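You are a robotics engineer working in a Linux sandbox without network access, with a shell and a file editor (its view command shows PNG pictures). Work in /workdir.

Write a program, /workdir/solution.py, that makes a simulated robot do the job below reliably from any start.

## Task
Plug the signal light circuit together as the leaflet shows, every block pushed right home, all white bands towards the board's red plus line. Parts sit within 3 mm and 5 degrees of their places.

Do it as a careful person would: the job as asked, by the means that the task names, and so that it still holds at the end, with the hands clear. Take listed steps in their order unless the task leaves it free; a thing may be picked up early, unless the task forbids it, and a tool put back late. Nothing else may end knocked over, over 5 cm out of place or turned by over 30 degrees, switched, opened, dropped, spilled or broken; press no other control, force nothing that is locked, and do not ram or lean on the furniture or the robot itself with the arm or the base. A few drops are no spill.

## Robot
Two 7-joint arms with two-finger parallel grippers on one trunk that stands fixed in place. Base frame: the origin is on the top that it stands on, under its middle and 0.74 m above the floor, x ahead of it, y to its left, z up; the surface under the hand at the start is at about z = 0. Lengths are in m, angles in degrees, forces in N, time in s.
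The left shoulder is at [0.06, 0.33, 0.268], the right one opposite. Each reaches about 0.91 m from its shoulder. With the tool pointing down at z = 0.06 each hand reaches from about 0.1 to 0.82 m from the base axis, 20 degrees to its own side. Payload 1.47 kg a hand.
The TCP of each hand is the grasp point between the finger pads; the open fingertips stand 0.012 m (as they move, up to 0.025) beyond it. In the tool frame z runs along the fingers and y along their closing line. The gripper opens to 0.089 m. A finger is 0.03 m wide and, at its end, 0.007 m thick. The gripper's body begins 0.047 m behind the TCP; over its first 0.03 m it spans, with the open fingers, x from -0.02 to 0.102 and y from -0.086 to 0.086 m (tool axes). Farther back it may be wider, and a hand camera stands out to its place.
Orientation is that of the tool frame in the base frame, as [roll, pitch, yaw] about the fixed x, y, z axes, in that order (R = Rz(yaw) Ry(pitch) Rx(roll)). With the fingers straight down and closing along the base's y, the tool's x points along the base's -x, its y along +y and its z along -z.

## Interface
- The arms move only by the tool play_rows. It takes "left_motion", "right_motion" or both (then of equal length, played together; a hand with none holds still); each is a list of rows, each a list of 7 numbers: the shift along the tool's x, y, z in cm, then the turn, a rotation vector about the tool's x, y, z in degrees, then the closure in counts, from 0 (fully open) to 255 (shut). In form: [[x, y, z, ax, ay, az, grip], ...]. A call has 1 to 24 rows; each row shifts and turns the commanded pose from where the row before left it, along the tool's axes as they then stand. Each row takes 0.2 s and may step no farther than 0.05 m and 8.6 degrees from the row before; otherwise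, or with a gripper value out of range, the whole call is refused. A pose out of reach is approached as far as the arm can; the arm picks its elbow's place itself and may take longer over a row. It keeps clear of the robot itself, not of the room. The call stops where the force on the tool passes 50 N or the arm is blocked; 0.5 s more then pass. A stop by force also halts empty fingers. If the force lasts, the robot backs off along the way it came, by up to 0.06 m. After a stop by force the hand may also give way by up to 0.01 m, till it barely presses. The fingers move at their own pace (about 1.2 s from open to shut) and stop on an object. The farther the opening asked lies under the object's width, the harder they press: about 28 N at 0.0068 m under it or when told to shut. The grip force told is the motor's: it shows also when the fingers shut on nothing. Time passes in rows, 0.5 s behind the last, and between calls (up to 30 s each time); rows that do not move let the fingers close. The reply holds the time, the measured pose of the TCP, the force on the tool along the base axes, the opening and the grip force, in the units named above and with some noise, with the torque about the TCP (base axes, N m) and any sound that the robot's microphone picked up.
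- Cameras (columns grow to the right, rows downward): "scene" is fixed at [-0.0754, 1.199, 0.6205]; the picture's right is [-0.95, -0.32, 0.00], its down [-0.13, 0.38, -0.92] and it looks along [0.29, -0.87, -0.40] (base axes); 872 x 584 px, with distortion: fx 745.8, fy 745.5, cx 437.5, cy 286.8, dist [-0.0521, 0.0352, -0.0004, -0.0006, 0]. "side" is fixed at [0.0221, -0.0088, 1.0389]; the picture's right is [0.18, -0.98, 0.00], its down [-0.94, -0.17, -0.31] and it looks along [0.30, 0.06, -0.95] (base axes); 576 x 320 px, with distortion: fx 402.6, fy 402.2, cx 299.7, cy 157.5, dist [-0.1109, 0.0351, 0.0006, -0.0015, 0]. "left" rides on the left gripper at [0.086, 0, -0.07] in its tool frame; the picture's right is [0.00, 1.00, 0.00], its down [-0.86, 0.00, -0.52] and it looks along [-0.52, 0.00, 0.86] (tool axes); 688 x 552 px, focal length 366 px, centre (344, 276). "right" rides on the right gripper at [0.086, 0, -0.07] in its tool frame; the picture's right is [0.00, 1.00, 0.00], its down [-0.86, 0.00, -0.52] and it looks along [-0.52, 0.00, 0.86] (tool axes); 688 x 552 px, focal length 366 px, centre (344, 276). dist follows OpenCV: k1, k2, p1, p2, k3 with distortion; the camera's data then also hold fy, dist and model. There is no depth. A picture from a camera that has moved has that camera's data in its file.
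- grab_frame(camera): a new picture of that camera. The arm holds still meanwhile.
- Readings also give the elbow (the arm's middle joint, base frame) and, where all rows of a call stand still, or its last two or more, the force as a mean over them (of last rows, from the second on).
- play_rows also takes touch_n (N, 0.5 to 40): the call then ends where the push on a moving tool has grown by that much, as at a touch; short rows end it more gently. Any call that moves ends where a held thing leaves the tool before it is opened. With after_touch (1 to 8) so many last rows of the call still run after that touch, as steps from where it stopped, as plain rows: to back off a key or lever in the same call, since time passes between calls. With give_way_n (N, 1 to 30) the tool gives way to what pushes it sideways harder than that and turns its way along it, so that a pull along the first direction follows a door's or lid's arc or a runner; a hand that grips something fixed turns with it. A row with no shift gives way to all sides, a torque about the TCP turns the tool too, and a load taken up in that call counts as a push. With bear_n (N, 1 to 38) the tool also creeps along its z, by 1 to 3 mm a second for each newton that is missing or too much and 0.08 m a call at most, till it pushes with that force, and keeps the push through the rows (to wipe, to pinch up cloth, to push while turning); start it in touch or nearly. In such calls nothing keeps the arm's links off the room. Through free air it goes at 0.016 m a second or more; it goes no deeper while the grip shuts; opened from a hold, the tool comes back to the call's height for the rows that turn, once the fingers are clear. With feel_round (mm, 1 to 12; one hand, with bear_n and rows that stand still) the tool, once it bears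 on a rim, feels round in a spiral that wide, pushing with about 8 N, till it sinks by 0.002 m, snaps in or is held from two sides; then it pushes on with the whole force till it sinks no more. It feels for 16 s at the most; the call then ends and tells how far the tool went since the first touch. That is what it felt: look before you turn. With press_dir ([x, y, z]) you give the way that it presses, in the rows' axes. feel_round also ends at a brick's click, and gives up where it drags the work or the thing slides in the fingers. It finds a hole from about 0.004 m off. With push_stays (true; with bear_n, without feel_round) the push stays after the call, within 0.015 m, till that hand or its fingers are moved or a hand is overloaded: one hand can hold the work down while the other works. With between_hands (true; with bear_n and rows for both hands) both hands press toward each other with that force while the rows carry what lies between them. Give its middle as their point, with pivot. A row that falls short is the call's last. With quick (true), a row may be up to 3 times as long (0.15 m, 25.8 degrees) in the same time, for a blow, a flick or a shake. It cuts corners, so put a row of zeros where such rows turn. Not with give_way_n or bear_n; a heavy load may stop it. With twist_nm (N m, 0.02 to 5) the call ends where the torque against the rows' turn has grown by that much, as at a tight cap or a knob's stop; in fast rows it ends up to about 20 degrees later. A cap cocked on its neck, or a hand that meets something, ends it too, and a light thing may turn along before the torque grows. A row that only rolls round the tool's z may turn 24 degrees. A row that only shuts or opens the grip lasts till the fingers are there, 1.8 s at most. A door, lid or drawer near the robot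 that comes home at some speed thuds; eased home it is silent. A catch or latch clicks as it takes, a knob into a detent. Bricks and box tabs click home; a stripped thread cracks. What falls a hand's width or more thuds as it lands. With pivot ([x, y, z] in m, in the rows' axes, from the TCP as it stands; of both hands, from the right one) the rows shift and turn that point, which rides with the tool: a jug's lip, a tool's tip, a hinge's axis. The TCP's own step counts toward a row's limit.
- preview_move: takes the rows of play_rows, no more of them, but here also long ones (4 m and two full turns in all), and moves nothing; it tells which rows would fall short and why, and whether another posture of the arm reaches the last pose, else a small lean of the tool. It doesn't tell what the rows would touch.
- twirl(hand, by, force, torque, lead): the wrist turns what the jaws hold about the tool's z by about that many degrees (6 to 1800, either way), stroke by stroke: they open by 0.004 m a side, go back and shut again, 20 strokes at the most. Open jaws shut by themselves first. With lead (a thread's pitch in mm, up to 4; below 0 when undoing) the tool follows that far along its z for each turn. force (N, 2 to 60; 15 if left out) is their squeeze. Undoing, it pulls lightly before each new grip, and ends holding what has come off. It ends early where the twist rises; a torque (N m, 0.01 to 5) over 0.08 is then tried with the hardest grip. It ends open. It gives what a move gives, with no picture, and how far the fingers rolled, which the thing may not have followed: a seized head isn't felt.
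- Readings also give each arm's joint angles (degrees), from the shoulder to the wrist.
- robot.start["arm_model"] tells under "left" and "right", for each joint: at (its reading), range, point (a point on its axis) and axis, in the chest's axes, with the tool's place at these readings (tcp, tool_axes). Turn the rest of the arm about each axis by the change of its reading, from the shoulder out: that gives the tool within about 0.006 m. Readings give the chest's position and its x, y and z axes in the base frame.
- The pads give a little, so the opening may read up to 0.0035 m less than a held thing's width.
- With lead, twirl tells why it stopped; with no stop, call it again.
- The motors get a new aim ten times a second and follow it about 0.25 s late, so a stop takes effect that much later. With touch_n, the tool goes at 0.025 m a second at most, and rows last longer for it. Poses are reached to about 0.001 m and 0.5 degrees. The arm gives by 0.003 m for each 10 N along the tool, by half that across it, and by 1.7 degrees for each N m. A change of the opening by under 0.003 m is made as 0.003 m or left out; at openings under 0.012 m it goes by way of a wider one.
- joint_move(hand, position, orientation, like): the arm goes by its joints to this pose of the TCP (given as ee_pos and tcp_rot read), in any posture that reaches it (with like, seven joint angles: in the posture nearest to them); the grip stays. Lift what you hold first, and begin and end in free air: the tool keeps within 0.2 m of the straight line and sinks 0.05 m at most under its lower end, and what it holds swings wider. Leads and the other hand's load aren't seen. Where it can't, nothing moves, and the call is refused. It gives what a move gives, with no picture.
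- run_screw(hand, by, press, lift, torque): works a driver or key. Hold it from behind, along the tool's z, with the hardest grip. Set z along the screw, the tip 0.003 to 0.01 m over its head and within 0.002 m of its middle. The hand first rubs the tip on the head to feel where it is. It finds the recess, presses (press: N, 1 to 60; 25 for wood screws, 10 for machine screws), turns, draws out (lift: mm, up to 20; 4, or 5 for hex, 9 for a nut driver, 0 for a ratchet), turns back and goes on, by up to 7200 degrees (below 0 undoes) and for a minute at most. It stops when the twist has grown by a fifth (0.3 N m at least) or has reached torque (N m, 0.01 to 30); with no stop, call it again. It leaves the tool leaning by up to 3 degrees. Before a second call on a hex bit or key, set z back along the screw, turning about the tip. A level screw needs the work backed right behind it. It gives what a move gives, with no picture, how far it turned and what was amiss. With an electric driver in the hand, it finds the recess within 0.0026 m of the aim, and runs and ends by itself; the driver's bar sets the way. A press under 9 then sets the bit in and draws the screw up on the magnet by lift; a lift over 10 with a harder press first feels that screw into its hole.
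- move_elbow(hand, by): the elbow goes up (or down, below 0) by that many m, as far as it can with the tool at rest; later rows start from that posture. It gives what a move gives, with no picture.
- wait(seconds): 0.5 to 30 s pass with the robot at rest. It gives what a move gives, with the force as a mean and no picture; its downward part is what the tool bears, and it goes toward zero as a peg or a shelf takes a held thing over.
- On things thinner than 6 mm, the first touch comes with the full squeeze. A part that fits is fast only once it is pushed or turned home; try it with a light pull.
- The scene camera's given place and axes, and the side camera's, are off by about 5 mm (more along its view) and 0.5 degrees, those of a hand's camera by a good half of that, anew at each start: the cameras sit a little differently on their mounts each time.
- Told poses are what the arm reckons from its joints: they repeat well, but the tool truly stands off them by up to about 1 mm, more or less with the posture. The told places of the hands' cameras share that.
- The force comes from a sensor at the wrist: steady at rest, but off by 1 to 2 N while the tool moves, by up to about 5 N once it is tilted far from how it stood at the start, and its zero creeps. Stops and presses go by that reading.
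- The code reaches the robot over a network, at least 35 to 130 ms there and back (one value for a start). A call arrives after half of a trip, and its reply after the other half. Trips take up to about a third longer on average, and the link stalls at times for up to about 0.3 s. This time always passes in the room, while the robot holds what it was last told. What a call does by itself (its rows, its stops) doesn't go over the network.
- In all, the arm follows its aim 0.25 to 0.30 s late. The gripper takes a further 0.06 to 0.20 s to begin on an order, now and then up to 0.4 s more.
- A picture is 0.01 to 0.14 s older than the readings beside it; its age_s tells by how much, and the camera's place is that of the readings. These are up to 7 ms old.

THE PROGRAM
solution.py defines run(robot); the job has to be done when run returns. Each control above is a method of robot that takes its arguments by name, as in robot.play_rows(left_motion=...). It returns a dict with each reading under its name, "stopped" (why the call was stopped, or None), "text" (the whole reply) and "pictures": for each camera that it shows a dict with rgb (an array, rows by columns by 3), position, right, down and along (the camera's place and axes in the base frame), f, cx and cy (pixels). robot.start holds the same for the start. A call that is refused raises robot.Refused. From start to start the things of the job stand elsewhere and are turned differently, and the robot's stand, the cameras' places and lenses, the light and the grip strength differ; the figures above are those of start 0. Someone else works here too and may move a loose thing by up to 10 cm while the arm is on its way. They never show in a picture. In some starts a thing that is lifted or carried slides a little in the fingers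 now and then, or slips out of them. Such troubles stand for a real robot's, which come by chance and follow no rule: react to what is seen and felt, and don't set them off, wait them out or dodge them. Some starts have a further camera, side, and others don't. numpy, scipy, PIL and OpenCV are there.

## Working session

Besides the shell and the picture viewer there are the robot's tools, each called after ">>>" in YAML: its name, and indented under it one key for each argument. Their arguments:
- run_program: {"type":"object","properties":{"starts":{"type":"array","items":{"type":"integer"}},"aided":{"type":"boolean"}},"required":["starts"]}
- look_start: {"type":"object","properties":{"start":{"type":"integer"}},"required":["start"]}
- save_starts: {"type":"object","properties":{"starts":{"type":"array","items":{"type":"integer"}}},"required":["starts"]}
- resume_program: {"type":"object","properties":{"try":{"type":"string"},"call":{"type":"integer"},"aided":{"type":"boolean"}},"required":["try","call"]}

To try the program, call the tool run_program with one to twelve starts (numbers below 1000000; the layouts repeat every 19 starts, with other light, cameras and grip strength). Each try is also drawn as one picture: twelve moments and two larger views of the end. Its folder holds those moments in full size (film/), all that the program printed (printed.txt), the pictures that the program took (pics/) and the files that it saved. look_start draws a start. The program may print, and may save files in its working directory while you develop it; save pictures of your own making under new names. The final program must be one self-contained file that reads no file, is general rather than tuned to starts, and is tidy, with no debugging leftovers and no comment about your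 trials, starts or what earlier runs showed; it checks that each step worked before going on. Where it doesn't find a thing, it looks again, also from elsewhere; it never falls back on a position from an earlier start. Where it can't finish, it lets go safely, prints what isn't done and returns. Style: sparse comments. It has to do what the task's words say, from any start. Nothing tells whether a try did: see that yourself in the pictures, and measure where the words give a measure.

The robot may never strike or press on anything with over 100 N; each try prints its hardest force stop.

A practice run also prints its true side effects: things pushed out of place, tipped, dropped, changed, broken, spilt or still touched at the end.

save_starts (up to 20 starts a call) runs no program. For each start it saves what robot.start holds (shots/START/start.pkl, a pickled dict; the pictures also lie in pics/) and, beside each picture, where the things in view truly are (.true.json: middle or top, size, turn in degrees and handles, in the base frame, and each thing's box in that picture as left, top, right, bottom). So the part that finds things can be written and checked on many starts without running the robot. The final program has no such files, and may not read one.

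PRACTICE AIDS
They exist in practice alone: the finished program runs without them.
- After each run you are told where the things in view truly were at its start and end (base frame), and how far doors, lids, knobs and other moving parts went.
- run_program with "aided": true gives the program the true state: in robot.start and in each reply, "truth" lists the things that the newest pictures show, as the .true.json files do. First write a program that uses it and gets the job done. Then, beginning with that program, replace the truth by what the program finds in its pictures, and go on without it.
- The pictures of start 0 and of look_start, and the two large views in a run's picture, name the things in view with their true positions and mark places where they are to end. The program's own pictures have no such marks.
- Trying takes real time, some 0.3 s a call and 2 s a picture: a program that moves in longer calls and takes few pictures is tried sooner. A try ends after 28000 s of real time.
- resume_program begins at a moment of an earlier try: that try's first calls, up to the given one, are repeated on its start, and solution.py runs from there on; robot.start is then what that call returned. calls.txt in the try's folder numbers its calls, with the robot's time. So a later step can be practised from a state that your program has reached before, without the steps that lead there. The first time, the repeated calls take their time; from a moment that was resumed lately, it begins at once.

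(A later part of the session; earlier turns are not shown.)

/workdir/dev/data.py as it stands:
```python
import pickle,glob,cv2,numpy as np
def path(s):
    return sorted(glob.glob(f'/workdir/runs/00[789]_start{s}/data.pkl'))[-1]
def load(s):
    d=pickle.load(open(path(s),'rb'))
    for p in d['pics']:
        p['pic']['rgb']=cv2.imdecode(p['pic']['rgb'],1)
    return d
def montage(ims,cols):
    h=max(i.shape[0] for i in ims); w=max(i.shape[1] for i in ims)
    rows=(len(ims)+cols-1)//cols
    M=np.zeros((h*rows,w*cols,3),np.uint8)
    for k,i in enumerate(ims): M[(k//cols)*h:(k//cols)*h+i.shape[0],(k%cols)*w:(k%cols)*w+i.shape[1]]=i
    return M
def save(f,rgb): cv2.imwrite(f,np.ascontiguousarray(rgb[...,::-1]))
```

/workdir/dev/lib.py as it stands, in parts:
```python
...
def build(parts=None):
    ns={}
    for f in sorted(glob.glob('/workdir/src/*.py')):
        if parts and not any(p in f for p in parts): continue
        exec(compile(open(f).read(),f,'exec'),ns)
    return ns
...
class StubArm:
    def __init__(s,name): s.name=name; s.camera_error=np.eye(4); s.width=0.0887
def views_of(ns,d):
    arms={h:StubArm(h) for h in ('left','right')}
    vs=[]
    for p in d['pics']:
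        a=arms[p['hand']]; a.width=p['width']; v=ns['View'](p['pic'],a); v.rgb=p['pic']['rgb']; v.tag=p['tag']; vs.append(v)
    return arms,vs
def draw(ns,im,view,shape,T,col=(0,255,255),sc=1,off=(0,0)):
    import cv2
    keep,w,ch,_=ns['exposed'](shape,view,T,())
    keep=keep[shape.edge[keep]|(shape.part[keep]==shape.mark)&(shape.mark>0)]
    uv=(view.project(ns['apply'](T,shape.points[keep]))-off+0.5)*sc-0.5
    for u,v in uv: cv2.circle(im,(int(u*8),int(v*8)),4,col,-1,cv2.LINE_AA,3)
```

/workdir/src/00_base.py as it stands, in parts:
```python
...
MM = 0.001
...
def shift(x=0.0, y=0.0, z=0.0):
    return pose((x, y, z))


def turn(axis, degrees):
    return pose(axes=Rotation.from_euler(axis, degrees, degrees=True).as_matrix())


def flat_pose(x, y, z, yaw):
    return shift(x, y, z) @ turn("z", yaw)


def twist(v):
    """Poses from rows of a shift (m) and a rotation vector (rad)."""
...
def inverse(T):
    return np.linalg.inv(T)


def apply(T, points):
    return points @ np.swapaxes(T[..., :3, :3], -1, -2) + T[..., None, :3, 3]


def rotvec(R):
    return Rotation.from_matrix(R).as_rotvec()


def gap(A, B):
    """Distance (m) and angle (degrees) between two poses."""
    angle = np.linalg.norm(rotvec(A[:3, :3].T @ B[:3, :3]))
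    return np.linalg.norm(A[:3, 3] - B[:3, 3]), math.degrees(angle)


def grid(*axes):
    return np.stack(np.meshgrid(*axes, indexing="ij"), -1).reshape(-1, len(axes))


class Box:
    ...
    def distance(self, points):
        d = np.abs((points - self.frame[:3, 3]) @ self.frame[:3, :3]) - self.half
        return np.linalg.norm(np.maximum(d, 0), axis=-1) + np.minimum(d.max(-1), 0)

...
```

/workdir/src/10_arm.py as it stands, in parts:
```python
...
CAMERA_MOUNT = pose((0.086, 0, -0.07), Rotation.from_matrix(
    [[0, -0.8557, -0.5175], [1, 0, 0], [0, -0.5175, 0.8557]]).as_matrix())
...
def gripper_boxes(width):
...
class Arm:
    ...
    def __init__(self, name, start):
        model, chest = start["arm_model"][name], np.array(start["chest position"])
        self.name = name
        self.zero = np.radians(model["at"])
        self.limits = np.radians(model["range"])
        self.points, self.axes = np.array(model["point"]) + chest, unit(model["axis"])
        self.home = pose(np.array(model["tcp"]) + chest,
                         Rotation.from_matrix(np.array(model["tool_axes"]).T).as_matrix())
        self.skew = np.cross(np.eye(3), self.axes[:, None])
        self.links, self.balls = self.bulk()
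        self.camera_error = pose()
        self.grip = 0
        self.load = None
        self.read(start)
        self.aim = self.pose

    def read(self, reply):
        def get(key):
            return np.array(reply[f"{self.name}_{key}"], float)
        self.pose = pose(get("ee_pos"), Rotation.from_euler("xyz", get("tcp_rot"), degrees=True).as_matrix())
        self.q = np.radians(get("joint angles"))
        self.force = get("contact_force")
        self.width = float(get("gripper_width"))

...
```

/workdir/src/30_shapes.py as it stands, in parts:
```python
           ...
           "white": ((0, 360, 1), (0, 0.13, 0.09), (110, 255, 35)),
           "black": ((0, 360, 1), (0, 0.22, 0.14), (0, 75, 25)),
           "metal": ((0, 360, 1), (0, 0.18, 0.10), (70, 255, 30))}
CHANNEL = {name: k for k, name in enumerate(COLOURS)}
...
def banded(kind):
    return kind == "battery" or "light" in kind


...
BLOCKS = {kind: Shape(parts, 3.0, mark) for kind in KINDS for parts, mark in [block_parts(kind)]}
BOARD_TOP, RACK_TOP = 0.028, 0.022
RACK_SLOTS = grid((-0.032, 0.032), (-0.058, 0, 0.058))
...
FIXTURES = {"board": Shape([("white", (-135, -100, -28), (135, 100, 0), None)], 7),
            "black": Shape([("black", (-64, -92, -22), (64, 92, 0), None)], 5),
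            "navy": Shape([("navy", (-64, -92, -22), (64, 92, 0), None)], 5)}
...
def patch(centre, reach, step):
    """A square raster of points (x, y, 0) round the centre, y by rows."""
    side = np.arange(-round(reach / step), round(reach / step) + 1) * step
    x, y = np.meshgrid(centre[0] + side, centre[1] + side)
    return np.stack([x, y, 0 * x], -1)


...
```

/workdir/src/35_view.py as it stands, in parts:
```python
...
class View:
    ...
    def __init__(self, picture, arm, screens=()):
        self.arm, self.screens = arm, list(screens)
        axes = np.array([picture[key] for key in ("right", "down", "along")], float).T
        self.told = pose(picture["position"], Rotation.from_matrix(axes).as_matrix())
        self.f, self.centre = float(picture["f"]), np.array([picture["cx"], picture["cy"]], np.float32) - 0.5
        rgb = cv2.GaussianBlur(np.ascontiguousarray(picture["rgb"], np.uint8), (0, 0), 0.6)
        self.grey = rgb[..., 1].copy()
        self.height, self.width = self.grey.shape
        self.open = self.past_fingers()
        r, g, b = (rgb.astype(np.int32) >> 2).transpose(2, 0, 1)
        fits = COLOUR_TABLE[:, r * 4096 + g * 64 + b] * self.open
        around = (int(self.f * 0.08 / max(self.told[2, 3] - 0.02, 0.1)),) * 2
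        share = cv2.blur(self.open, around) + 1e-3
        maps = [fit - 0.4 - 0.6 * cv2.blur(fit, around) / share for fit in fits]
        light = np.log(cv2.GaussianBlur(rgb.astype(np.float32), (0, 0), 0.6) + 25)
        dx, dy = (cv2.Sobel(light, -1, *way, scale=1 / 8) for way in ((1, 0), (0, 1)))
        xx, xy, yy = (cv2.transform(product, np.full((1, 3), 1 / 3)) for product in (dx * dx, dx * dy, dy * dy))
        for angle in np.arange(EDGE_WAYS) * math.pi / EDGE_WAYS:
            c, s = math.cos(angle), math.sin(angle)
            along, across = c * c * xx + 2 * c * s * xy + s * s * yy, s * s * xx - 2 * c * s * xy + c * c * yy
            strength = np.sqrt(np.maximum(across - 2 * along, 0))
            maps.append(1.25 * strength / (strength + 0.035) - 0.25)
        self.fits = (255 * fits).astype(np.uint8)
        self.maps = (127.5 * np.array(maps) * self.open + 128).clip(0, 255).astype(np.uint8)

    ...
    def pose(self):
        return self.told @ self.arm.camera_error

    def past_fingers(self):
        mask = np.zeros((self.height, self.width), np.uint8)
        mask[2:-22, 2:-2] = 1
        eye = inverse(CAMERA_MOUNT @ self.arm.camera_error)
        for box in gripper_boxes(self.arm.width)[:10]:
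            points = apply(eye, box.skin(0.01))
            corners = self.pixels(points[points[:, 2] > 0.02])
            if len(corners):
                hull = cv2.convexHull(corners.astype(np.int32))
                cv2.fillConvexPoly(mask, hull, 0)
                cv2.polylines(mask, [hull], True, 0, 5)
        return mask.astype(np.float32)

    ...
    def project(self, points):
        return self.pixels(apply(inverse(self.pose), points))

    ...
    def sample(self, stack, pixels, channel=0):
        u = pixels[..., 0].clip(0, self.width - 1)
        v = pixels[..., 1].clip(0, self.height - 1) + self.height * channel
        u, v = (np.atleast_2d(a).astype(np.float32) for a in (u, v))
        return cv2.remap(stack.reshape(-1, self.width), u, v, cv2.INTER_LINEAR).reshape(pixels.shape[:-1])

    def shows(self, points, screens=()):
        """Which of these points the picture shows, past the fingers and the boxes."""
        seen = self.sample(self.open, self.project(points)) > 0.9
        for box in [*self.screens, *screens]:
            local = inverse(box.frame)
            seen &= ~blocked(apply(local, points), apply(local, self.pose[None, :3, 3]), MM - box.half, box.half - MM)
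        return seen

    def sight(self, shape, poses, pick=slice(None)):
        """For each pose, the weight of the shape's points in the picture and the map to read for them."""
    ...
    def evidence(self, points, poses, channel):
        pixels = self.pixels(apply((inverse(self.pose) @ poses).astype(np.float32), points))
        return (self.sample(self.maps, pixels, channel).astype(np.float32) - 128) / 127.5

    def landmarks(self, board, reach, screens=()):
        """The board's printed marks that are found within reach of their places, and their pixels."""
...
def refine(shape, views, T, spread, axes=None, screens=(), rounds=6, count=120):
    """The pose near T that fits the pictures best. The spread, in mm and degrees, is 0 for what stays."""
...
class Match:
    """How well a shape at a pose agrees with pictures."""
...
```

View /tmp/a.png

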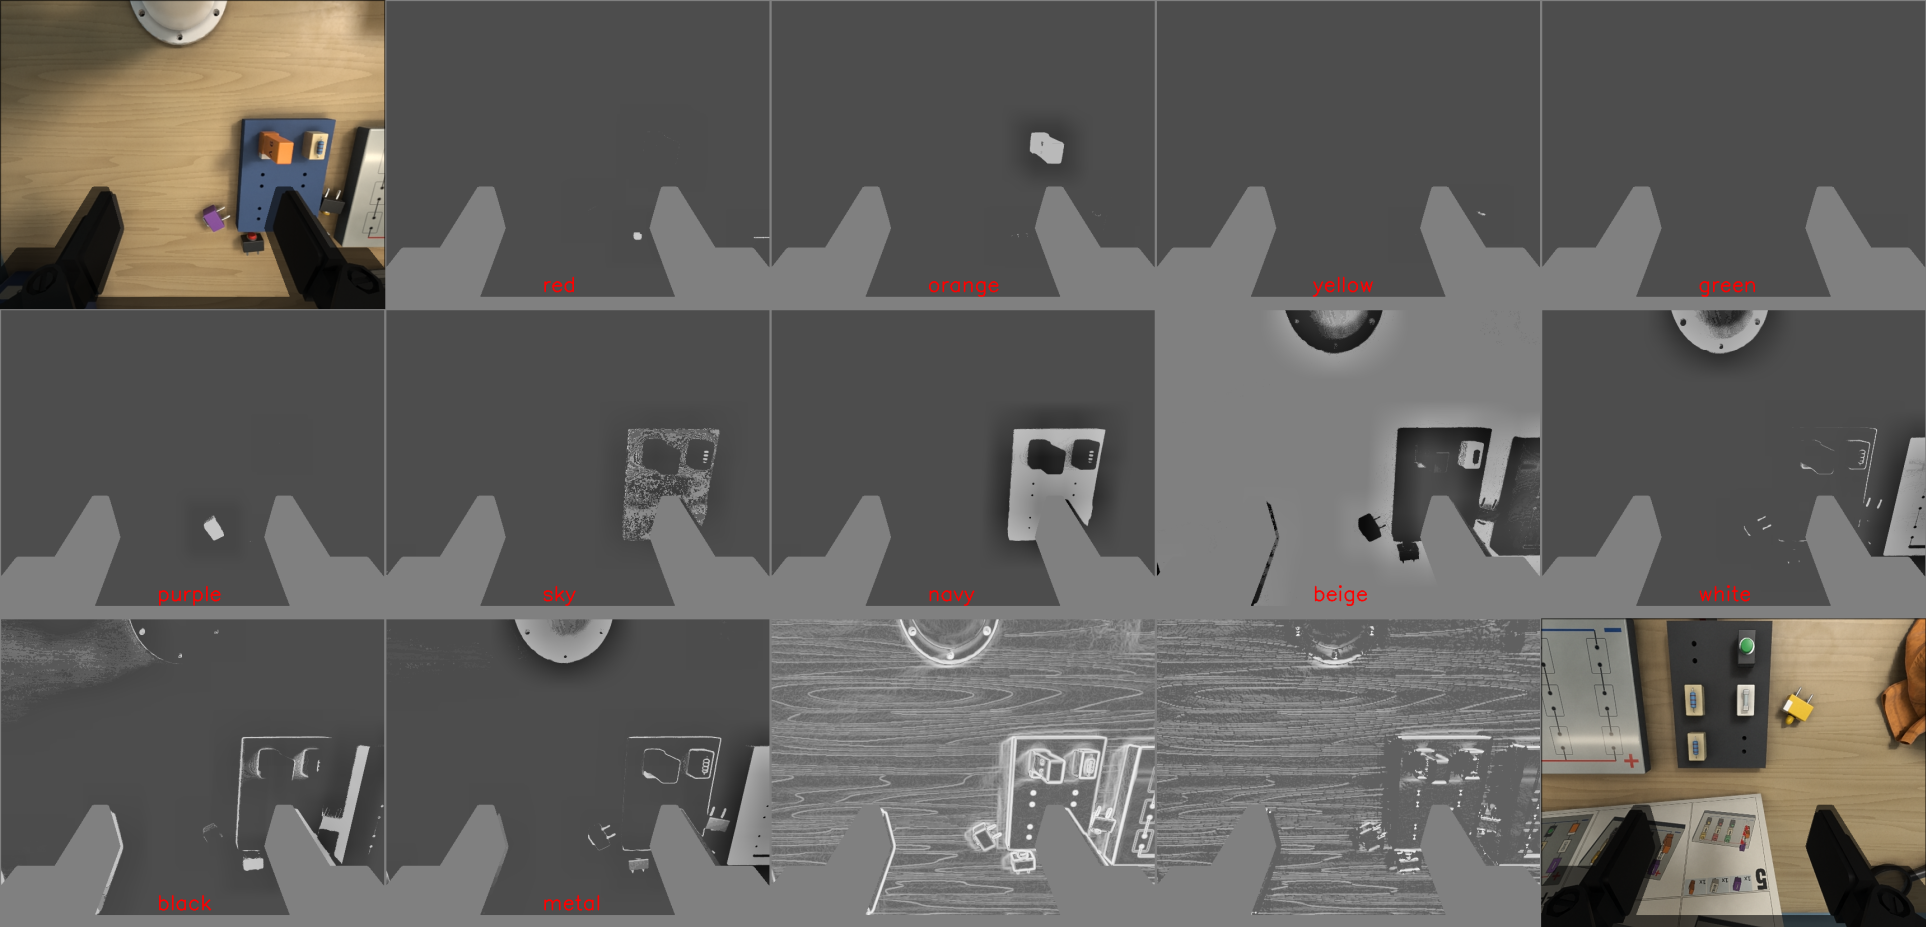

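```bash
cd /workdir && python - <<'EOF'
s=open('/workdir/src/30_shapes.py').read()
s=s.replace('''           "black": (''','''           "paper": ((0, 360, 1), (0, 0.22, 0.08), (70, 255, 25)),
           "black": (''')
open('/workdir/src/30_shapes.py','w').write(s)
EOF
cat > src/40_world.py <<'EOF'


# ---------------------------------------------------------------- where things are

MAP_STEP = 0.003
MAP = patch((0.3, 0), 0.6, MAP_STEP)[:, 100:-95]
RESTS = [(pose(), 0.0), (turn("y", 90), 0.0105), (turn("y", -90), 0.0105), (turn("x", 90), 0.018), (turn("x", -90), 0.018)]


def mosaic(views, colour, height):
    """How well each place of the map, at this height, fits the colour: from -1 to 1, 0 where unseen."""
    total, count = np.zeros((2,) + MAP.shape[:2], np.float32)
    for view in views:
        pixels = view.project(MAP + (0, 0, height))
        seen = view.sample(view.open, pixels)
        total += seen * (view.sample(view.fits, pixels, CHANNEL[colour]) / 127.5 - 1)
        count += seen
    return total / np.maximum(count, 1)


def find_slab(field, half, height, yaws, rim=0.018):
    """The pose of the rectangle in which the field is high, with a low rim round it."""
    best = (-np.inf, None)
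    for yaw in yaws:
        local = np.abs(patch((0, 0), math.hypot(*half) + rim, MAP_STEP) @ turn("z", yaw)[:3, :3])
        out = np.maximum(local[..., 0] - half[0], local[..., 1] - half[1])
        _, score, _, (u, v) = cv2.minMaxLoc(cv2.filter2D(field, -1, (2.0 * (out < 0) - (out < rim)).astype(np.float32),
                                                         borderType=cv2.BORDER_CONSTANT))
        best = max(best, (score, flat_pose(*MAP[v, u, :2], height, yaw)), key=lambda b: b[0])
    return best[1]


def over(T, half, points, margin=0.0):
    return (np.abs(apply(inverse(T), points)[..., :2]) < half[:2] + margin).all(-1)


class Block:
    def __init__(self, kind, T):
        self.kind, self.shape, self.pose = kind, BLOCKS[kind], T
        self.seated = False

    @property
    def middle(self):
        return apply(self.pose, self.shape.middle[None])[0]

    def boxes(self):
        return [Box(self.pose @ box.frame, -box.half, box.half) for box in self.shape.boxes]


class World:
    """What is known of the board, the racks, the leaflet and the blocks."""

    def __init__(self):
        self.fixtures, self.leaflet, self.blocks = {}, None, []

    @property
    def board(self):
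        return self.fixtures["board"]

    def fixture_boxes(self):
        return [Box(T @ box.frame, -box.half, box.half)
                for name, T in self.fixtures.items() for box in FIXTURES[name].boxes]

    def leaflet_box(self):
        return Box(self.leaflet @ turn("y", 30), (-0.003, -0.22, 0), (0.1, 0.22, 0.31))

    def screens(self, but=None):
        return self.fixture_boxes() + [box for block in self.blocks if block is not but for box in block.boxes()[:2]]

    def find_board(self, views):
        shape = FIXTURES["board"]
        field = mosaic(views, "white", BOARD_TOP)
        T = find_slab(field, shape.boxes[0].half[:2], BOARD_TOP, range(0, 180, 3))
        T = refine(shape, views, T, (5, 5, 0, 0, 0, 2))
        line = grid(np.linspace(-0.125, 0.095, 60), np.linspace(0.072, 0.087, 10), [0])

        def red_line(T):
            return sum(view.sample(view.fits, view.project(apply(T, line)), CHANNEL["red"]).mean() for view in views)

        self.fixtures["board"] = max(T, T @ turn("z", 180), key=red_line)
        return sum(len(view.landmarks(self.board, 0.007)) for view in views) >= 12

    def find_racks(self, views):
        for colour in ("black", "navy"):
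            shape = FIXTURES[colour]
            T = find_slab(mosaic(views, colour, RACK_TOP), shape.boxes[0].half[:2], RACK_TOP, range(0, 180, 4))
            self.fixtures[colour] = refine(shape, views, T, (4, 4, 0, 0, 0, 2))

    def find_leaflet(self, views):
        field = mosaic(views, "paper", 0)
        for name, T in self.fixtures.items():
            field[over(T, FIXTURES[name].boxes[0].half, MAP, 0.012)] = -0.3
        field[MAP[..., 0] < 0.33] = -1
        self.leaflet = find_slab(field, (0.05, 0.21), 0, range(-30, 31, 2), 0.025) @ shift(-0.05)

    def calibrate(self, views):
        """Fit the board's pose and the true mounts of the cameras to the board's printed marks."""
        arms = list({view.arm.name: view.arm for view in views}.values())
        spread = np.repeat([0.003, 0.006], 3)
        begin = self.board

        def assume(x):
            self.fixtures["board"] = begin @ flat_pose(x[0] * MM, x[1] * MM, 0, x[2])
            for arm, error in zip(arms, x[3:].reshape(-1, 6)):
                arm.camera_error = twist(error * spread)

        def misses(x):
            assume(x)
            return np.concatenate([x[3:], *[(view.project(apply(self.board, marks[:, :3])) - marks[:, 3:]).ravel()
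                                            for view, marks in found]])

        x = np.zeros(3 + 6 * len(arms))
        for reach in (0.008, 0.003):
            found = [(view, view.landmarks(self.board, reach, self.screens())) for view in views]
            x = least_squares(misses, x, loss="soft_l1").x
            assume(x)
        return misses(x)[6*len(arms):]

    def supports(self):
        return [(None, None)] + [(T, FIXTURES[name].boxes[0].half) for name, T in self.fixtures.items()]

    def rest_poses(self, shape, view, pixel):
        """Poses at rest in which the block's mark would show at this pixel."""
        poses = np.array([shift(z=z) @ turn("z", yaw) @ rest for rest, z in RESTS for yaw in range(0, 360, 15)])
        marks = apply(poses, shape.boxes[shape.mark].frame[None, :3, 3])[:, 0]
        eye, ray, found = view.pose[:3, 3], view.ray(pixel), []
        for top, half in self.supports():
            lift = np.where(poses[:, 2, 2] > 0.5, 0.018, 0) if top is None else np.full(len(poses), top[2, 3])
            placed = poses.copy()
            placed[:, :3, 3] += eye + np.outer((marks[:, 2] + lift - eye[2]) / ray[2], ray) - marks
            middles = apply(placed, shape.middle[None])[:, 0]
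            if top is None:
                fits = ~np.any([over(*support, middles) for support in self.supports()[1:]], 0)
            else:
                fits = over(top, half, middles)
            found += list(placed[fits])
        return np.array(found)

    def spots(self, shape, view):
        """Pixels at which the mark of such a block may show, best first."""
        size = view.f * (0.0025 if shape.mark else 0.007) / (view.pose[2, 3] - 0.02)
        field = cv2.GaussianBlur(view.maps[CHANNEL[shape.mark_colour]].astype(np.float32), (0, 0), size)
        peaks = (field == cv2.dilate(field, np.ones((int(4 * size) | 1,) * 2))) & (field > 120)
        v, u = np.nonzero(peaks & (view.fits[CHANNEL[shape.mark_colour]] > 100))
        pixels = np.c_[u, v][np.argsort(-field[v, u])][:25].astype(float)
        return [p for p in pixels if view.ray(p)[2] < -0.3]

    def ranked(self, shape, views, poses):
        pick, scores = slice(None, None, 3), np.zeros(len(poses))
        for view in views:
            weight, channel = view.sight(shape, poses, pick)
            scores += (weight * view.evidence(shape.points[pick], poses, channel)).sum(1)
        return poses[np.argsort(-scores)]

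    def candidates(self, kind, views):
        shape, found, tried = BLOCKS[kind], [], [block.middle for block in self.blocks]
        screens = self.screens()

        def views_of(point):
            return [view for view in views if view.shows(point + grid(*[(-0.008, 0.008)] * 3)).any()]

        for colour, (x, y) in itertools.product(("black", "navy"), RACK_SLOTS):
            T = self.fixtures[colour] @ shift(x, y)
            near = views_of(T[:3, 3] + (0, 0, 0.02))
            match = max((Match(shape, near, T @ turn("z", flip), screens) for flip in (0, 180)[:1 + banded(kind)]),
                        key=lambda m: m.score)
            if match.mark > 0.3 and match.body > 0.3:
                found.append(Match(shape, near, refine(shape, near, match.pose, (1, 1, 0, 0, 0, 0), screens=screens), screens))
                found[-1].racked = True
        for view in views:
            for pixel in self.spots(shape, view):
                ray = view.ray(pixel)
                line = view.pose[:3, 3] + np.outer((np.linspace(0.01, 0.05, 9) - view.pose[2, 3]) / ray[2], ray)
                if any(np.linalg.norm(line - p, axis=1).min() < 0.012 for p in tried) or not self.in_reach(line[0]):
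                    continue
                poses, near = self.rest_poses(shape, view, pixel), views_of(line[2])
                if not len(poses):
                    continue
                matches = [Match(shape, near, T, screens) for T in self.ranked(shape, near, poses)[:4]]
                matches = [Match(shape, near, refine(shape, near, m.pose, (2.5, 2.5, 0, 0, 0, 7), screens=screens), screens)
                           for m in matches if m.rate > 0]
                if matches:
                    found.append(max(matches, key=lambda m: m.score))
                    found[-1].racked = False
                    if found[-1].rate > 0.2:
                        tried.append(apply(found[-1].pose, shape.boxes[shape.mark].frame[None, :3, 3])[0])
        return found

    def in_reach(self, point):
        return (0.0 < point[0] < 0.62 and abs(point[1]) < 0.55
                and self.leaflet_box().distance(point * (1, 1, 0) + (0, 0, 0.002)) > 0)
EOF
cat > /tmp/t.py <<'EOF'
import sys,time; sys.path.insert(0,'/workdir/dev')
from data import *
from lib import *
np.set_printoptions(linewidth=200,precision=1,suppress=True)
ns=build(); globals().update(ns)
def err(T,t,mod=360):
    return np.r_[(T[:2,3]-t['centre'][:2])*1000,(np.degrees(np.arctan2(T[1,0],T[0,0]))-t['yaw']+mod/2)%mod-mod/2]
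for s in range(19):
    d=load(s); T={t['name']:t for t in d['truth']}; t0=time.time(); arms,vs=views_of(ns,d); w=World()
    sv=[v for v in vs if v.tag=='survey']
    ok=w.find_board(sv); e0=err(w.board,T['plug-in board']); r=w.calibrate(vs); w.find_racks(sv); w.find_leaflet(sv)
    l=T['signal circuit leaflet']; L=flat_pose(l['centre'][0],l['centre'][1],0,l['yaw']+90)@shift(-0.0965)
    print(s,ok,e0,err(w.board,T['plug-in board']),len(r)//2,'%.2f'%np.sqrt((r**2).mean()),'racks',err(w.fixtures['black'],T['black block rack'],180),err(w.fixtures['navy'],T['blue block rack'],180),'leaf',err(w.leaflet,dict(centre=L[:2,3],yaw=l['yaw']+90)),'%.1fs'%(time.time()-t0))
EOF
python /tmp/t.py
```

```text
0 True [0.3 2.  0. ] [0.  0.5 0.2] 298 0.54 racks [-0.3  0.7  0.2] [0.6 0.7 0.3] leaf [ 3.5 -1.6  0. ] 2.6s
1 True [-4.1  1.2  0.3] [-0.2 -0.4  0.3] 267 0.99 racks [-0.5 -0.3  0. ] [-0.4 -0.7 -0. ] leaf [2.5 0.4 0. ] 2.4s
2 True [ 0.2  1.2 -0.1] [ 0.4 -0.2 -0.3] 298 0.83 racks [ 0.5 -0.6 -0.1] [-0.4 -0.6 -0.1] leaf [3.4 0.2 0. ] 2.2s
3 True [-1.3  3.8 -0.1] [-0.1  0.2  0.1] 315 0.31 racks [-0.7  0.5  0.3] [-0.3 -0.1  0.5] leaf [ 3.5 -2.   0. ] 2.3s
4 True [ 2.7 -0.6  0.1] [ 0.3  0.  -0.1] 319 0.77 racks [ 0.4 -0.  -0.1] [-0.  -0.4 -0. ] leaf [3.4 0.2 0. ] 2.3s
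5 True [-1.2  0.5 -0. ] [ 0.1  0.1 -0.1] 286 0.64 racks [-0.2  0.2  0.1] [-0.4 -0.1 -0. ] leaf [ 1.5 -1.6  0. ] 2.2s
6 True [ 0.1 -2.5 -0.2] [-0.9  0.2  0. ] 318 1.33 racks [-0.7  0.3  0.1] [-0.7 -0.   0.1] leaf [ 2.5 -1.4  1. ] 2.3s
7 True [-0.9  5.2  0.4] [0.  0.3 0.1] 294 0.40 racks [-0.7  0.5 -0. ] [-0.2  0.4  0. ] leaf [1.2 2.1 0. ] 2.2s
8 True [-1.7 -2.5 -0.5] [-0.4  0.3 -0.3] 268 0.58 racks [-1.   0.1  0.4] [-0.3  0.1 -0.1] leaf [-2.6  8.2  1. ] 2.2s
9 True [-0.5  0.4  0.1] [-0.3  0.1  0.1] 300 0.62 racks [-0.6  0.3  0.1] [0.  0.1 0.2] leaf [1.4 2.2 1. ] 2.1s
10 True [-0.5  0.3  0. ] [-0.6  0.3 -0. ] 294 0.58 racks [-0.4 -0.2 -0.1] [-0.7  0.1  0.4] leaf [2.5 1.3 1. ] 2.1s
11 True [ 0.4 -3.3  0. ] [-0.3  0.2 -0. ] 299 0.59 racks [-0.2  0.2 -0.1] [-0.3 -0.3  0.2] leaf [0.4 0.2 1. ] 2.1s
12 True [ 2.5  3.3 -0.1] [-0.  -0.1 -0.2] 305 0.66 racks [ 0.7 -0.2 -0.1] [-0.1 -0.7 -0.2] leaf [ 3.5  2.7 -1. ] 2.2s
13 True [ 2.6  1.3 -0.1] [ 0.2 -0.1  0. ] 316 1.15 racks [-0.  -0.2  0.2] [ 0.9  0.3 -0.3] leaf [2.5 1.4 0. ] 2.2s
14 True [-2.   2.2 -0.3] [-0.1 -0.8 -0.1] 279 0.85 racks [-0.1 -1.5 -0.2] [-0.5 -1.4  0. ] leaf [2.5 0.9 1. ] 2.1s
15 True [-2.2 -3.8  0.1] [-0.1 -0.2  0.1] 279 0.68 racks [-0.2 -1.3 -0.1] [-0.1 -0.3 -0.3] leaf [ 0.5  1.4 -1. ] 2.1s
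16 True [-1.7  1.1 -0.1] [-0.5 -0.3 -0.1] 288 0.41 racks [-0.7 -0.9 -0.1] [-0.5 -0.4 -0. ] leaf [ 1.5  1.1 -1. ] 2.2s
17 True [-2.3 -0.5 -0.4] [ 0.3 -0.2 -0.1] 300 0.84 racks [ 0.6 -0.3 -0.2] [ 0.5 -0.6 -0.4] leaf [4.4 0.8 0. ] 2.2s
18 True [-1.6 -0.1 -0.1] [ 0.1 -0.2 -0. ] 269 0.56 racks [-0.1 -0.5 -0. ] [-0.4 -0.2 -0.1] leaf [ 2.4 -1.3  1. ] 2.1s
```

```bash
cd /workdir && cat > /tmp/t.py <<'EOF'
import sys,time; sys.path.insert(0,'/workdir/dev')
from data import *
from lib import *
np.set_printoptions(linewidth=200,precision=2,suppress=True)
ns=build(); globals().update(ns)
acc={}
for s in (0,1,3,6,13,17):
    d=load(s); arms,vs=views_of(ns,d); w=World()
    sv=[v for v in vs if v.tag=='survey']
    ok=w.find_board(sv); r=w.calibrate(vs)
    print('start',s,[np.r_[a.camera_error[:3,3]*1000,np.degrees(rotvec(a.camera_error[:3,:3]))] for a in arms.values()])
    for v,p in zip(vs,d['pics']):
        m=v.landmarks(w.board,0.003)
        if len(m)<8: continue
        rays=np.array([v.ray(px) for px in m[:,3:]]); X=v.pose[:3,3]+rays*((0.028-v.pose[2,3])/rays[:,2:])
        L=apply(inverse(w.board),X)[:,:2]*1000; M=m[:,:2]*1000
        c=M.mean(0); A=np.zeros((len(M),2,4)); A[:,0,0]=1;A[:,1,1]=1;A[:,:,2]=M-c;A[:,0,3]=-(M-c)[:,1];A[:,1,3]=(M-c)[:,0]
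        x=np.linalg.lstsq(A.reshape(-1,4),(L-M).ravel(),rcond=None)[0]; res=L-M-A@x
        for k,e in zip(M,res): acc.setdefault(tuple(k.round(1)),[]).append(e)
        if s in (6,13): print('  ',v.arm.name,v.tag,len(m),'shift',w.board[:2,:2]@x[:2],'scale%% %.2f rot %.2f rms %.2f age %.2f'%(x[2]*100,np.degrees(x[3]),res.std(),p['pic']['age_s']),'aim-pose',(p['aim'][:3,3]-p['pose'][:3,3])*1000,'told-pose',(v.told[:3,3]-(p['pose']@CAMERA_MOUNT)[:3,3])*1000)
for k in sorted(acc): print(k[0],k[1],np.mean(acc[k],0),end=' | ')
EOF
python /tmp/t.py
```

```text
start 0 [array([ 1.29, -0.31, -0.27,  0.02, -0.04, -0.14]), array([ 0.66,  0.45,  3.49, -0.02,  0.19, -0.26])]
start 1 [array([-0.84,  0.45,  3.28, -0.17, -0.28, -0.3 ]), array([-0.69, -1.18,  4.85, -0.1 ,  0.21, -0.13])]
start 3 [array([-0.74,  2.13, -1.98, -0.06, -0.35,  0.21]), array([-1.88,  1.07, -1.4 , -0.03,  0.14, -0.31])]
start 6 [array([-0.67,  0.68, -0.61,  0.42,  0.24,  0.13]), array([ 0.72, -1.32, -3.85, -0.02,  0.23,  0.1 ])]
   left survey 24 shift [ 0.2  -0.38] scale% -0.28 rot -0.01 rms 0.19 age 0.07 aim-pose [0.55 0.2  1.03] told-pose [0.59 0.16 0.11]
   left survey 24 shift [ 0.19 -0.06] scale% -0.14 rot -0.01 rms 0.19 age 0.06 aim-pose [-0.35 -0.4   0.33] told-pose [ 0.1  -0.1  -0.29]
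   right survey 30 shift [-0.24  0.05] scale% 0.37 rot 0.07 rms 0.19 age 0.08 aim-pose [ 0.75 -0.4  -0.07] told-pose [-0.43 -0.3   0.45]
   right survey 16 shift [0.15 0.14] scale% 0.14 rot 0.02 rms 0.19 age 0.07 aim-pose [-0.25 -1.    0.73] told-pose [-0.4  -0.18  0.51]
   right survey 15 shift [ 0.18 -0.24] scale% -0.12 rot 0.06 rms 0.12 age 0.09 aim-pose [ 0.45 -0.2  -0.17] told-pose [-0.9  -0.32  0.01]
   right survey 32 shift [-0.52  0.15] scale% 0.08 rot -0.01 rms 0.16 age 0.08 aim-pose [-0.05  0.5   0.33] told-pose [-0.49 -0.34  0.14]
   left calib 28 shift [ 1.59 -0.85] scale% -0.06 rot -0.04 rms 0.23 age 0.07 aim-pose [0.4  0.12 0.1 ] told-pose [0.67 0.15 0.4 ]
   left calib 29 shift [ 1.75 -0.33] scale% -0.15 rot -0.14 rms 0.16 age 0.08 aim-pose [ 0.1 -1.3  0. ] told-pose [ 1.12 -0.15 -0.35]
   left calib 27 shift [ 0.84 -0.11] scale% -0.26 rot -0.05 rms 0.13 age 0.08 aim-pose [-0.3  -0.02  0.2 ] told-pose [ 0.54  0.43 -0.55]
   right calib 29 shift [-0.9   0.57] scale% 0.27 rot -0.04 rms 0.13 age 0.08 aim-pose [-0.8  -0.38  0.2 ] told-pose [-0.69 -0.45  0.55]
   right calib 31 shift [-1.05  0.27] scale% 0.31 rot -0.07 rms 0.27 age 0.08 aim-pose [-0.6  0.1 -0.3] told-pose [ 0.12 -0.25  0.15]
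   right calib 29 shift [-0.57  0.02] scale% 0.38 rot 0.03 rms 0.23 age 0.07 aim-pose [ 0.2  -0.02  0.2 ] told-pose [-0.12 -0.02  0.25]
start 13 [array([-1.24, -3.05, -3.46, -0.01,  0.25,  0.04]), array([ 0.06, -0.25,  3.41,  0.11, -0.11, -0.19])]
   left survey 26 shift [ 0.19 -0.35] scale% 0.17 rot -0.03 rms 0.21 age 0.05 aim-pose [-0.05  0.4   0.53] told-pose [-0.15 -0.57  0.13]
   left survey 13 shift [-0.08  0.47] scale% -0.00 rot -0.01 rms 0.21 age 0.04 aim-pose [0.25 0.   0.63] told-pose [-0.31 -0.92  0.02]
   left survey 8 shift [0.   0.23] scale% -0.00 rot -0.12 rms 0.10 age 0.06 aim-pose [-0.05  0.4   0.13] told-pose [-0.35 -0.75 -0.37]
   left survey 31 shift [-0.15 -0.37] scale% -0.13 rot 0.02 rms 0.19 age 0.05 aim-pose [0.15 0.2  0.43] told-pose [-0.33 -0.8  -0.25]
   right survey 26 shift [0.03 0.5 ] scale% -0.02 rot 0.01 rms 0.23 age 0.05 aim-pose [-0.15  0.2   0.73] told-pose [-0.19  0.45  0.34]
   right survey 10 shift [-0.07 -0.53] scale% -0.09 rot 0.03 rms 0.16 age 0.05 aim-pose [ 0.35 -0.4   0.13] told-pose [-0.13  0.23  0.45]
   right survey 32 shift [0.06 0.13] scale% -0.20 rot -0.04 rms 0.16 age 0.05 aim-pose [0.25 0.   0.03] told-pose [-0.41  0.41  0.01]
   left calib 28 shift [-0.24 -0.76] scale% 0.02 rot 0.11 rms 0.13 age 0.04 aim-pose [-0.1  -0.08  0.3 ] told-pose [-0.15 -0.92  0.1 ]
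   left calib 30 shift [-0.07 -1.2 ] scale% -0.16 rot 0.03 rms 0.15 age 0.06 aim-pose [-0.1 -0.5 -0.1] told-pose [-0.12 -0.82 -0.25]
   left calib 29 shift [ 0.13 -0.6 ] scale% 0.02 rot 0.01 rms 0.16 age 0.04 aim-pose [-0.6   0.18  0.1 ] told-pose [-0.3  -0.52 -0.25]
   right calib 28 shift [0.43 0.67] scale% 0.04 rot 0.02 rms 0.16 age 0.04 aim-pose [-0.1  -0.08 -0.1 ] told-pose [0.03 0.2  0.5 ]
   right calib 26 shift [-0.03  1.71] scale% -0.02 rot 0.01 rms 0.10 age 0.04 aim-pose [-0.3  0.1  0.1] told-pose [0.18 0.68 0.45]
   right calib 28 shift [-0.2   1.28] scale% -0.09 rot -0.05 rms 0.14 age 0.03 aim-pose [ 0.   -0.02  0.2 ] told-pose [ 0.16  0.76 -0.05]
start 17 [array([ 1.59,  2.56,  4.78,  0.5 , -0.09, -0.22]), array([ 2.59,  0.97, -2.5 , -0.15, -0.12,  0.35])]
-118.0 79.5 [0.38 0.1 ] | -96.0 -79.5 [ 0.14 -0.34] | -96.0 -61.5 [0.06 0.04] | -96.0 -42.5 [0.07 0.03] | -96.0 -9.5 [0.07 0.06] | -96.0 9.5 [0.05 0.01] | -96.0 42.5 [0.05 0.02] | -96.0 61.5 [0.04 0.01] | -96.0 79.5 [0.16 0.09] | -26.0 -79.5 [ 0.01 -0.38] | -26.0 -61.5 [0.01 0.03] | -26.0 -42.5 [0. 0.] | -26.0 -9.5 [0.   0.03] | -26.0 9.5 [0.   0.05] | -26.0 42.5 [-0.01  0.03] | -26.0 61.5 [-0.01  0.03] | -26.0 79.5 [-0.03  0.14] | 35.0 -79.5 [-0.02 -0.35] | 35.0 -61.5 [-0.01  0.02] | 35.0 -42.5 [-0.01  0.01] | 35.0 -9.5 [-0.02  0.03] | 35.0 9.5 [-0.04  0.06] | 35.0 42.5 [-0.02  0.04] | 35.0 61.5 [-0.01  0.03] | 35.0 79.5 [-0.06  0.15] | 96.0 -79.5 [-0.16 -0.34] | 96.0 -61.5 [-0.05  0.04] | 96.0 -42.5 [-0.05  0.03] | 96.0 -9.5 [-0.05  0.08] | 96.0 9.5 [-0.05  0.03] | 96.0 42.5 [-0.07  0.07] | 96.0 61.5 [-0.08  0.06] | 96.0 79.5 [-0.2   0.16] | 
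```

```bash
cd /workdir && sed -i 's/0\.0795/0.0798/g' src/30_shapes.py && cat > /tmp/t.py <<'EOF'
import sys,time; sys.path.insert(0,'/workdir/dev')
from data import *
from lib import *
np.set_printoptions(linewidth=200,precision=2,suppress=True)
ns=build(); globals().update(ns)
for s in (0,1,2,4,6,13,14,17):
    d=load(s); arms,vs=views_of(ns,d); w=World()
    ok=w.find_board([v for v in vs if v.tag=='survey']); B=w.board; out=[]
    told=[v.told for v in vs]
    for mode in ('told','pose','mix'):
        for v,p,t in zip(vs,d['pics'],told):
            P=p['pose']@CAMERA_MOUNT
            v.told=t if mode=='told' else P if mode=='pose' else pose(P[:3,3],t[:3,:3])
        w.fixtures['board']=B; r=w.calibrate(vs); o=[np.sqrt((r**2).mean())]
        E=[]
        for h in arms:
            w.fixtures['board']=B; r=w.calibrate([v for v in vs if v.arm.name==h]); o.append(np.sqrt((r**2).mean())); E.append(arms[h].camera_error[:3,3]*1000)
        out.append((mode,np.array(o),np.array(E).ravel().round(1)))
    print(s,*[x for o in out for x in o], 'rot',np.round([gap(t,p['pose']@CAMERA_MOUNT)[1] for t,p in zip(told,d['pics'])],2).max())
EOF
python /tmp/t.py
```

```text
0 told [0.51 0.26 0.34] [ 0.9 -0.4 -0.4  1.   0.7  3.4] pose [0.38 0.25 0.19] [ 0.  -0.2 -0.3  0.2  0.4  3. ] mix [0.31 0.25 0.23] [ 1.1 -0.4 -0.4  0.8  0.7  3.1] rot 0.34
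1 told [0.97 0.19 0.26] [-1.4  0.6  3.1 -0.5 -1.3  4.9] pose [0.49 0.22 0.25] [-2.   0.8  3.3 -0.5 -1.4  4.7] mix [0.43 0.27 0.28] [-1.4  0.6  3.3 -0.4 -1.6  4.6] rot 0.2
2 told [0.81 0.38 0.68] [-0.1 -0.1  0.5 -1.4 -1.3  2.2] pose [0.42 0.24 0.51] [-0.5 -0.1  0.5 -1.4 -2.1  2. ] mix [0.49 0.37 0.57] [-0.3 -0.   0.5 -1.8 -2.   2. ] rot 0.12
4 told [0.77 0.21 0.22] [-0.5 -0.9  3.4 -1.  -2.6 -3.3] pose [0.35 0.27 0.35] [-1.  -1.6  3.3 -0.8 -2.9 -3.7] mix [0.36 0.31 0.27] [-0.6 -1.2  3.4 -1.  -2.9 -3.6] rot 0.17
6 told [1.33 0.36 0.27] [ 0.1  0.6 -0.8 -0.1 -0.8 -3.5] pose [0.83 0.25 0.3 ] [ 0.1  0.1 -0.9  0.4 -0.5 -3.9] mix [0.97 0.36 0.31] [ 0.5  0.3 -0.9  0.3 -1.  -4. ] rot 0.24
13 told [1.14 0.27 0.31] [-0.9 -2.7 -3.6 -0.3  0.   3.4] pose [0.49 0.23 0.26] [-0.8 -3.  -3.6  0.   0.1  3.1] mix [0.48 0.26 0.25] [-0.9 -3.1 -3.6 -0.2  0.1  3. ] rot 0.16
14 told [0.83 0.32 0.24] [-0.7  0.1 -2.1 -1.5  0.2 12.1] pose [0.38 0.28 0.22] [-0.5 -0.7 -2.1 -1.6  0.3 11.7] mix [0.44 0.32 0.24] [-0.4 -0.3 -2.1 -1.7 -0.2 11.7] rot 0.22
17 told [0.83 0.34 0.26] [ 1.6  2.1  4.6  2.1  1.4 -2.2] pose [0.6  0.31 0.26] [ 1.3  1.4  4.6  1.6  1.1 -2.5] mix [0.68 0.33 0.32] [ 1.9  1.5  4.5  1.6  1.6 -2.5] rot 0.2
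```

```bash
cd /workdir && python - <<'EOF'
s=open('src/35_view.py').read()
a=s.index("        axes = np.array([picture[key]"); b=s.index("        self.f, self.centre")
s=s[:a]+"        self.told, self.opening = arm.pose @ arm.mount, arm.width\n"+s[b:]
s=s.replace("eye = inverse(CAMERA_MOUNT @ self.arm.camera_error)","eye = inverse(self.arm.mount @ self.arm.camera_error)")
s=s.replace("gripper_boxes(self.arm.width)[:10]","gripper_boxes(self.opening)[:10]")
open('src/35_view.py','w').write(s)
s=open('src/10_arm.py').read()
s=s.replace("""        self.aim = self.pose

""","""        self.aim = self.pose
        camera = start["pictures"][name]
        axes = Rotation.from_matrix(np.array([camera[key] for key in ("right", "down", "along")]).T).as_matrix()
        self.mount = inverse(self.pose) @ pose(camera["position"], axes)

""")
open('src/10_arm.py','w').write(s)
s=open('src/40_world.py').read()
s=s.replace("spread = np.repeat([0.003, 0.006], 3)","spread = np.array([0.003, 0.003, 0.006, 0.006, 0.006, 0.006])")
open('src/40_world.py','w').write(s)
s=open('dev/lib.py').read()
s=s.replace("def views_of(ns,d):\n    arms={h:StubArm(h) for h in ('left','right')}","def views_of(ns,d,arms=None):\n    arms=arms or {h:StubArm(h) for h in ('left','right')}")
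s=s.replace("a.width=p['width'];","a.width=p['width']; a.pose=p['pose']; a.mount=ns['CAMERA_MOUNT'];")
s+='''
def calibrated(ns,s):
    import data,os
    d=data.load(s); f=f'/tmp/calib{s}.pkl'; w=ns['World']()
    if not os.path.exists(f):
        arms,vs=views_of(ns,d); sv=[v for v in vs if v.tag=='survey']
        w.find_board(sv); w.calibrate(vs); w.find_racks(sv); w.find_leaflet(sv)
        pickle.dump((arms,w.fixtures,w.leaflet),open(f,'wb'))
    arms,w.fixtures,w.leaflet=pickle.load(open(f,'rb'))
    arms,vs=views_of(ns,d,arms)
    return d,w,arms,vs
def centre_of(ns,kind,T):
    top={'battery':64,'link':30}.get(kind,36 if 'light' in kind else 29)
    return ns['apply'](T,np.array([[0,0,(top-15)/2000]]))[0]
'''
open('dev/lib.py','w').write(s)
EOF
cat > dev/t_cand.py <<'EOF'
import sys,time; sys.path.insert(0,'/workdir/dev')
from data import *
from lib import *
np.set_printoptions(linewidth=200,precision=1,suppress=True)
ns=build(); globals().update(ns)
rows=[]
for s in map(int,sys.argv[2:]):
    d,w,arms,vs=calibrated(ns,s); t0=time.time()
    for kind in BLOCKS:
        ms=w.candidates(kind,vs[:8])
        ts=[t for t in d['truth'] if t['name']==kind+' block']
        for m in ms:
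            c=centre_of(ns,kind,m.pose); e=[np.linalg.norm(c-t['centre'])*1000 for t in ts]; t=ts[int(np.argmin(e))]
            rows.append(dict(s=s,kind=kind,e=min(e),ti=int(np.argmin(e)),tilt=t['tilt'],mt=np.degrees(np.arccos(np.clip(m.pose[2,2],-1,1))),c=c,**m.__dict__))
    print(s,'%.1fs'%(time.time()-t0),end='; ')
pickle.dump(rows,open(sys.argv[1],'wb'))
EOF
export OMP_NUM_THREADS=1 OPENBLAS_NUM_THREADS=1; (python dev/t_cand.py /tmp/c1.pkl 0 1 2 3 4 5 6 7 8 9 & python dev/t_cand.py /tmp/c2.pkl 10 11 12 13 14 15 16 17 18; wait)
cat > dev/t_cand2.py <<'EOF'
import pickle,numpy as np
np.set_printoptions(linewidth=200,precision=2,suppress=True)
R=pickle.load(open('/tmp/c1.pkl','rb'))+pickle.load(open('/tmp/c2.pkl','rb'))
best={}
for r in R:
    k=(r['s'],r['kind'],r['ti'])
    if r['e']<12 and (k not in best or r['score']>best[k]['score']): best[k]=r
print('\nfound',len(best),'of',19*12)
for s in range(19):
    n=sum(k[0]==s for k in best)
    if n<12: print('start',s,'has',[k[1] for k in best if k[0]==s])
grp=lambda k:'light' if 'light' in k else 'button' if 'button' in k else k
for g in ('light','button','resistor','link','fuse','battery'):
  for rk in (True,False):
    T=[r for r in best.values() if grp(r['kind'])==g and r['racked']==rk]
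    if T: print(g,'racked' if rk else 'loose',len(T),' '.join('%s %.2f/%.2f'%(k,np.min([r[k] for r in T]),np.median([r[k] for r in T])) for k in('rate','body','mark','edges','shown')),'err %.1f/%.1f'%(np.median([r['e'] for r in T]),max(r['e'] for r in T)))
  F=sorted([r for r in R if grp(r['kind'])==g and r['e']>=12],key=lambda r:-r['rate'])
  for r in F[:3]: print('      false',r['s'],r['kind'],r['c'],' '.join('%s %.2f'%(k,r[k]) for k in('rate','body','mark','edges','shown')),r['racked'],len(F))
for r in best.values():
    if r['e']>2.5 or abs(r['tilt']-r['mt'])>5: print('off',r['s'],r['kind'],'%.1f'%r['e'],r['tilt'],round(r['mt']),'%.2f'%r['rate'],r['racked'])
EOF
python dev/t_cand2.py
```

```text
0 26.2s; 1 25.0s; 2 24.3s; 3 22.3s; 4 23.9s; 5 25.7s; 6 29.4s; 7 25.6s; 8 25.9s; 9 31.7s; 10 30.0s; 11 27.4s; 12 31.9s; 13 28.6s; 14 32.2s; 15 32.3s; 16 30.8s; 17 30.7s; 18 31.2s; 
found 224 of 228
start 8 has ['green light', 'resistor', 'resistor', 'green button', 'red light', 'red button', 'yellow light', 'yellow button', 'link', 'fuse', 'battery']
start 11 has ['green light', 'resistor', 'resistor', 'green button', 'red light', 'red button', 'yellow light', 'yellow button', 'link', 'fuse', 'battery']
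start 13 has ['green light', 'resistor', 'resistor', 'green button', 'red light', 'red button', 'yellow light', 'yellow button', 'link', 'fuse', 'battery']
start 16 has ['green light', 'resistor', 'resistor', 'green button', 'red light', 'red button', 'yellow light', 'yellow button', 'link', 'fuse', 'battery']
light racked 14 rate 0.37/0.44 body 0.70/0.84 mark 0.70/0.83 edges 0.57/0.67 shown 2.98/3.69 err 0.8/1.2
light loose 43 rate 0.21/0.40 body 0.67/0.85 mark 0.67/0.85 edges 0.15/0.50 shown 1.00/2.97 err 0.7/7.0
button racked 10 rate 0.07/0.26 body 0.53/0.66 mark 0.78/0.89 edges 0.42/0.50 shown 2.00/4.42 err 0.4/0.8
button loose 47 rate 0.07/0.23 body 0.48/0.71 mark 0.67/0.88 edges 0.35/0.45 shown 1.51/3.74 err 0.6/1.2
      false 18 red button [0.21 0.27 0.03] rate 0.13 body 0.97 mark 0.81 edges 0.16 shown 2.00 False 50
      false 0 green button [0.31 0.4  0.03] rate 0.12 body 0.92 mark 0.40 edges 0.09 shown 2.00 False 50
      false 17 green button [0.25 0.36 0.03] rate 0.12 body 0.94 mark 0.13 edges 0.15 shown 2.18 False 50
resistor racked 10 rate 0.28/0.40 body 0.70/0.93 mark 0.40/0.49 edges 0.63/0.69 shown 2.98/3.21 err 0.4/0.9
resistor loose 43 rate 0.16/0.39 body 0.66/0.95 mark 0.25/0.47 edges 0.46/0.68 shown 2.00/3.52 err 0.5/1.5
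      false 12 resistor [ 0.24 -0.22  0.01] rate 0.15 body 0.86 mark 0.50 edges 0.17 shown 2.88 False 91
      false 8 resistor [ 0.18 -0.29  0.01] rate 0.12 body 0.98 mark 0.20 edges 0.00 shown 1.88 False 91
      false 9 resistor [ 0.3  -0.08  0.01] rate 0.11 body 0.96 mark 0.02 edges -0.04 shown 4.98 False 91
link racked 3 rate 0.37/0.43 body 0.87/0.91 mark 0.86/0.90 edges 0.47/0.53 shown 3.53/3.98 err 0.9/0.9
link loose 16 rate 0.29/0.39 body 0.76/0.86 mark 0.76/0.86 edges 0.33/0.50 shown 1.98/3.72 err 0.7/3.9
fuse racked 6 rate 0.35/0.38 body 0.64/0.71 mark 0.64/0.71 edges 0.63/0.65 shown 3.36/3.48 err 0.7/0.9
fuse loose 13 rate 0.22/0.36 body 0.45/0.76 mark 0.45/0.76 edges 0.45/0.58 shown 1.00/3.09 err 0.6/1.1
      false 8 fuse [ 0.16 -0.24  0.01] rate 0.24 body 0.61 mark 0.61 edges 0.50 shown 2.00 False 694
      false 18 fuse [0.1  0.36 0.02] rate 0.22 body 0.97 mark 0.96 edges 0.18 shown 0.97 False 694
      false 3 fuse [0.1  0.36 0.02] rate 0.22 body 0.97 mark 0.96 edges 0.17 shown 0.98 False 694
battery racked 3 rate 0.27/0.27 body 0.65/0.67 mark 0.64/0.66 edges 0.38/0.40 shown 2.00/3.23 err 2.5/2.9
battery loose 16 rate 0.23/0.38 body 0.58/0.91 mark 0.58/0.91 edges 0.36/0.44 shown 1.79/2.00 err 1.5/2.8
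      false 3 battery [ 0.23 -0.27  0.01] rate 0.29 body 0.82 mark 0.81 edges 0.29 shown 2.00 False 79
      false 5 battery [ 0.23 -0.22  0.01] rate 0.29 body 0.79 mark 0.79 edges 0.30 shown 2.00 False 79
      false 12 battery [ 0.22 -0.23  0.01] rate 0.27 body 0.79 mark 0.78 edges 0.24 shown 2.00 False 79
off 6 link 3.9 8 0 0.43 False
off 9 battery 2.9 0 0 0.27 True
off 13 battery 2.8 92 90 0.35 False
off 15 battery 2.5 0 0 0.23 False
off 17 red light 7.0 90 90 0.21 False
off 18 battery 2.5 0 0 0.33 True
```

```bash
cd /workdir && cat > /tmp/t.py <<'EOF'
import sys,time; sys.path.insert(0,'/workdir/dev')
from data import *
from lib import *
ns=build(); globals().update(ns)
R=pickle.load(open('/tmp/c1.pkl','rb'))+pickle.load(open('/tmp/c2.pkl','rb'))
ims=[]
for s,kind in ((8,'resistor'),(11,'resistor'),(13,'resistor'),(16,'resistor'),(17,'red light'),(15,'battery'),(6,'link')):
    d,w,arms,vs=calibrated(ns,s)
    ts=[t for t in d['truth'] if t['name']==kind+' block']
    for i,t in enumerate(ts):
        rs=[r for r in R if r['s']==s and r['kind']==kind and r['ti']==i and r['e']<12]
        if kind=='resistor' and rs: continue
        row=[]
        for v in vs[:8]:
            c=np.array(t['centre'])
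            if not v.shows(c[None])[0]: continue
            uv=v.project(c[None])[0].astype(int); pad=np.pad(v.rgb,((50,50),(50,50),(0,0)))
            im=cv2.resize(pad[uv[1]:uv[1]+100,uv[0]:uv[0]+100],None,fx=2.6,fy=2.6,interpolation=cv2.INTER_CUBIC)
            if rs: draw(ns,im,v,BLOCKS[kind],max(rs,key=lambda r:r['score'])['pose'],sc=2.6,off=uv-50)
            cv2.putText(im,f'{s} {c[:2]}',(4,250),0,0.5,(255,255,255)); row.append(im)
        ims+=row[:3]
save('/tmp/a.png',montage(ims,7))
EOF
python /tmp/t.py
```

```text
(no output)
```

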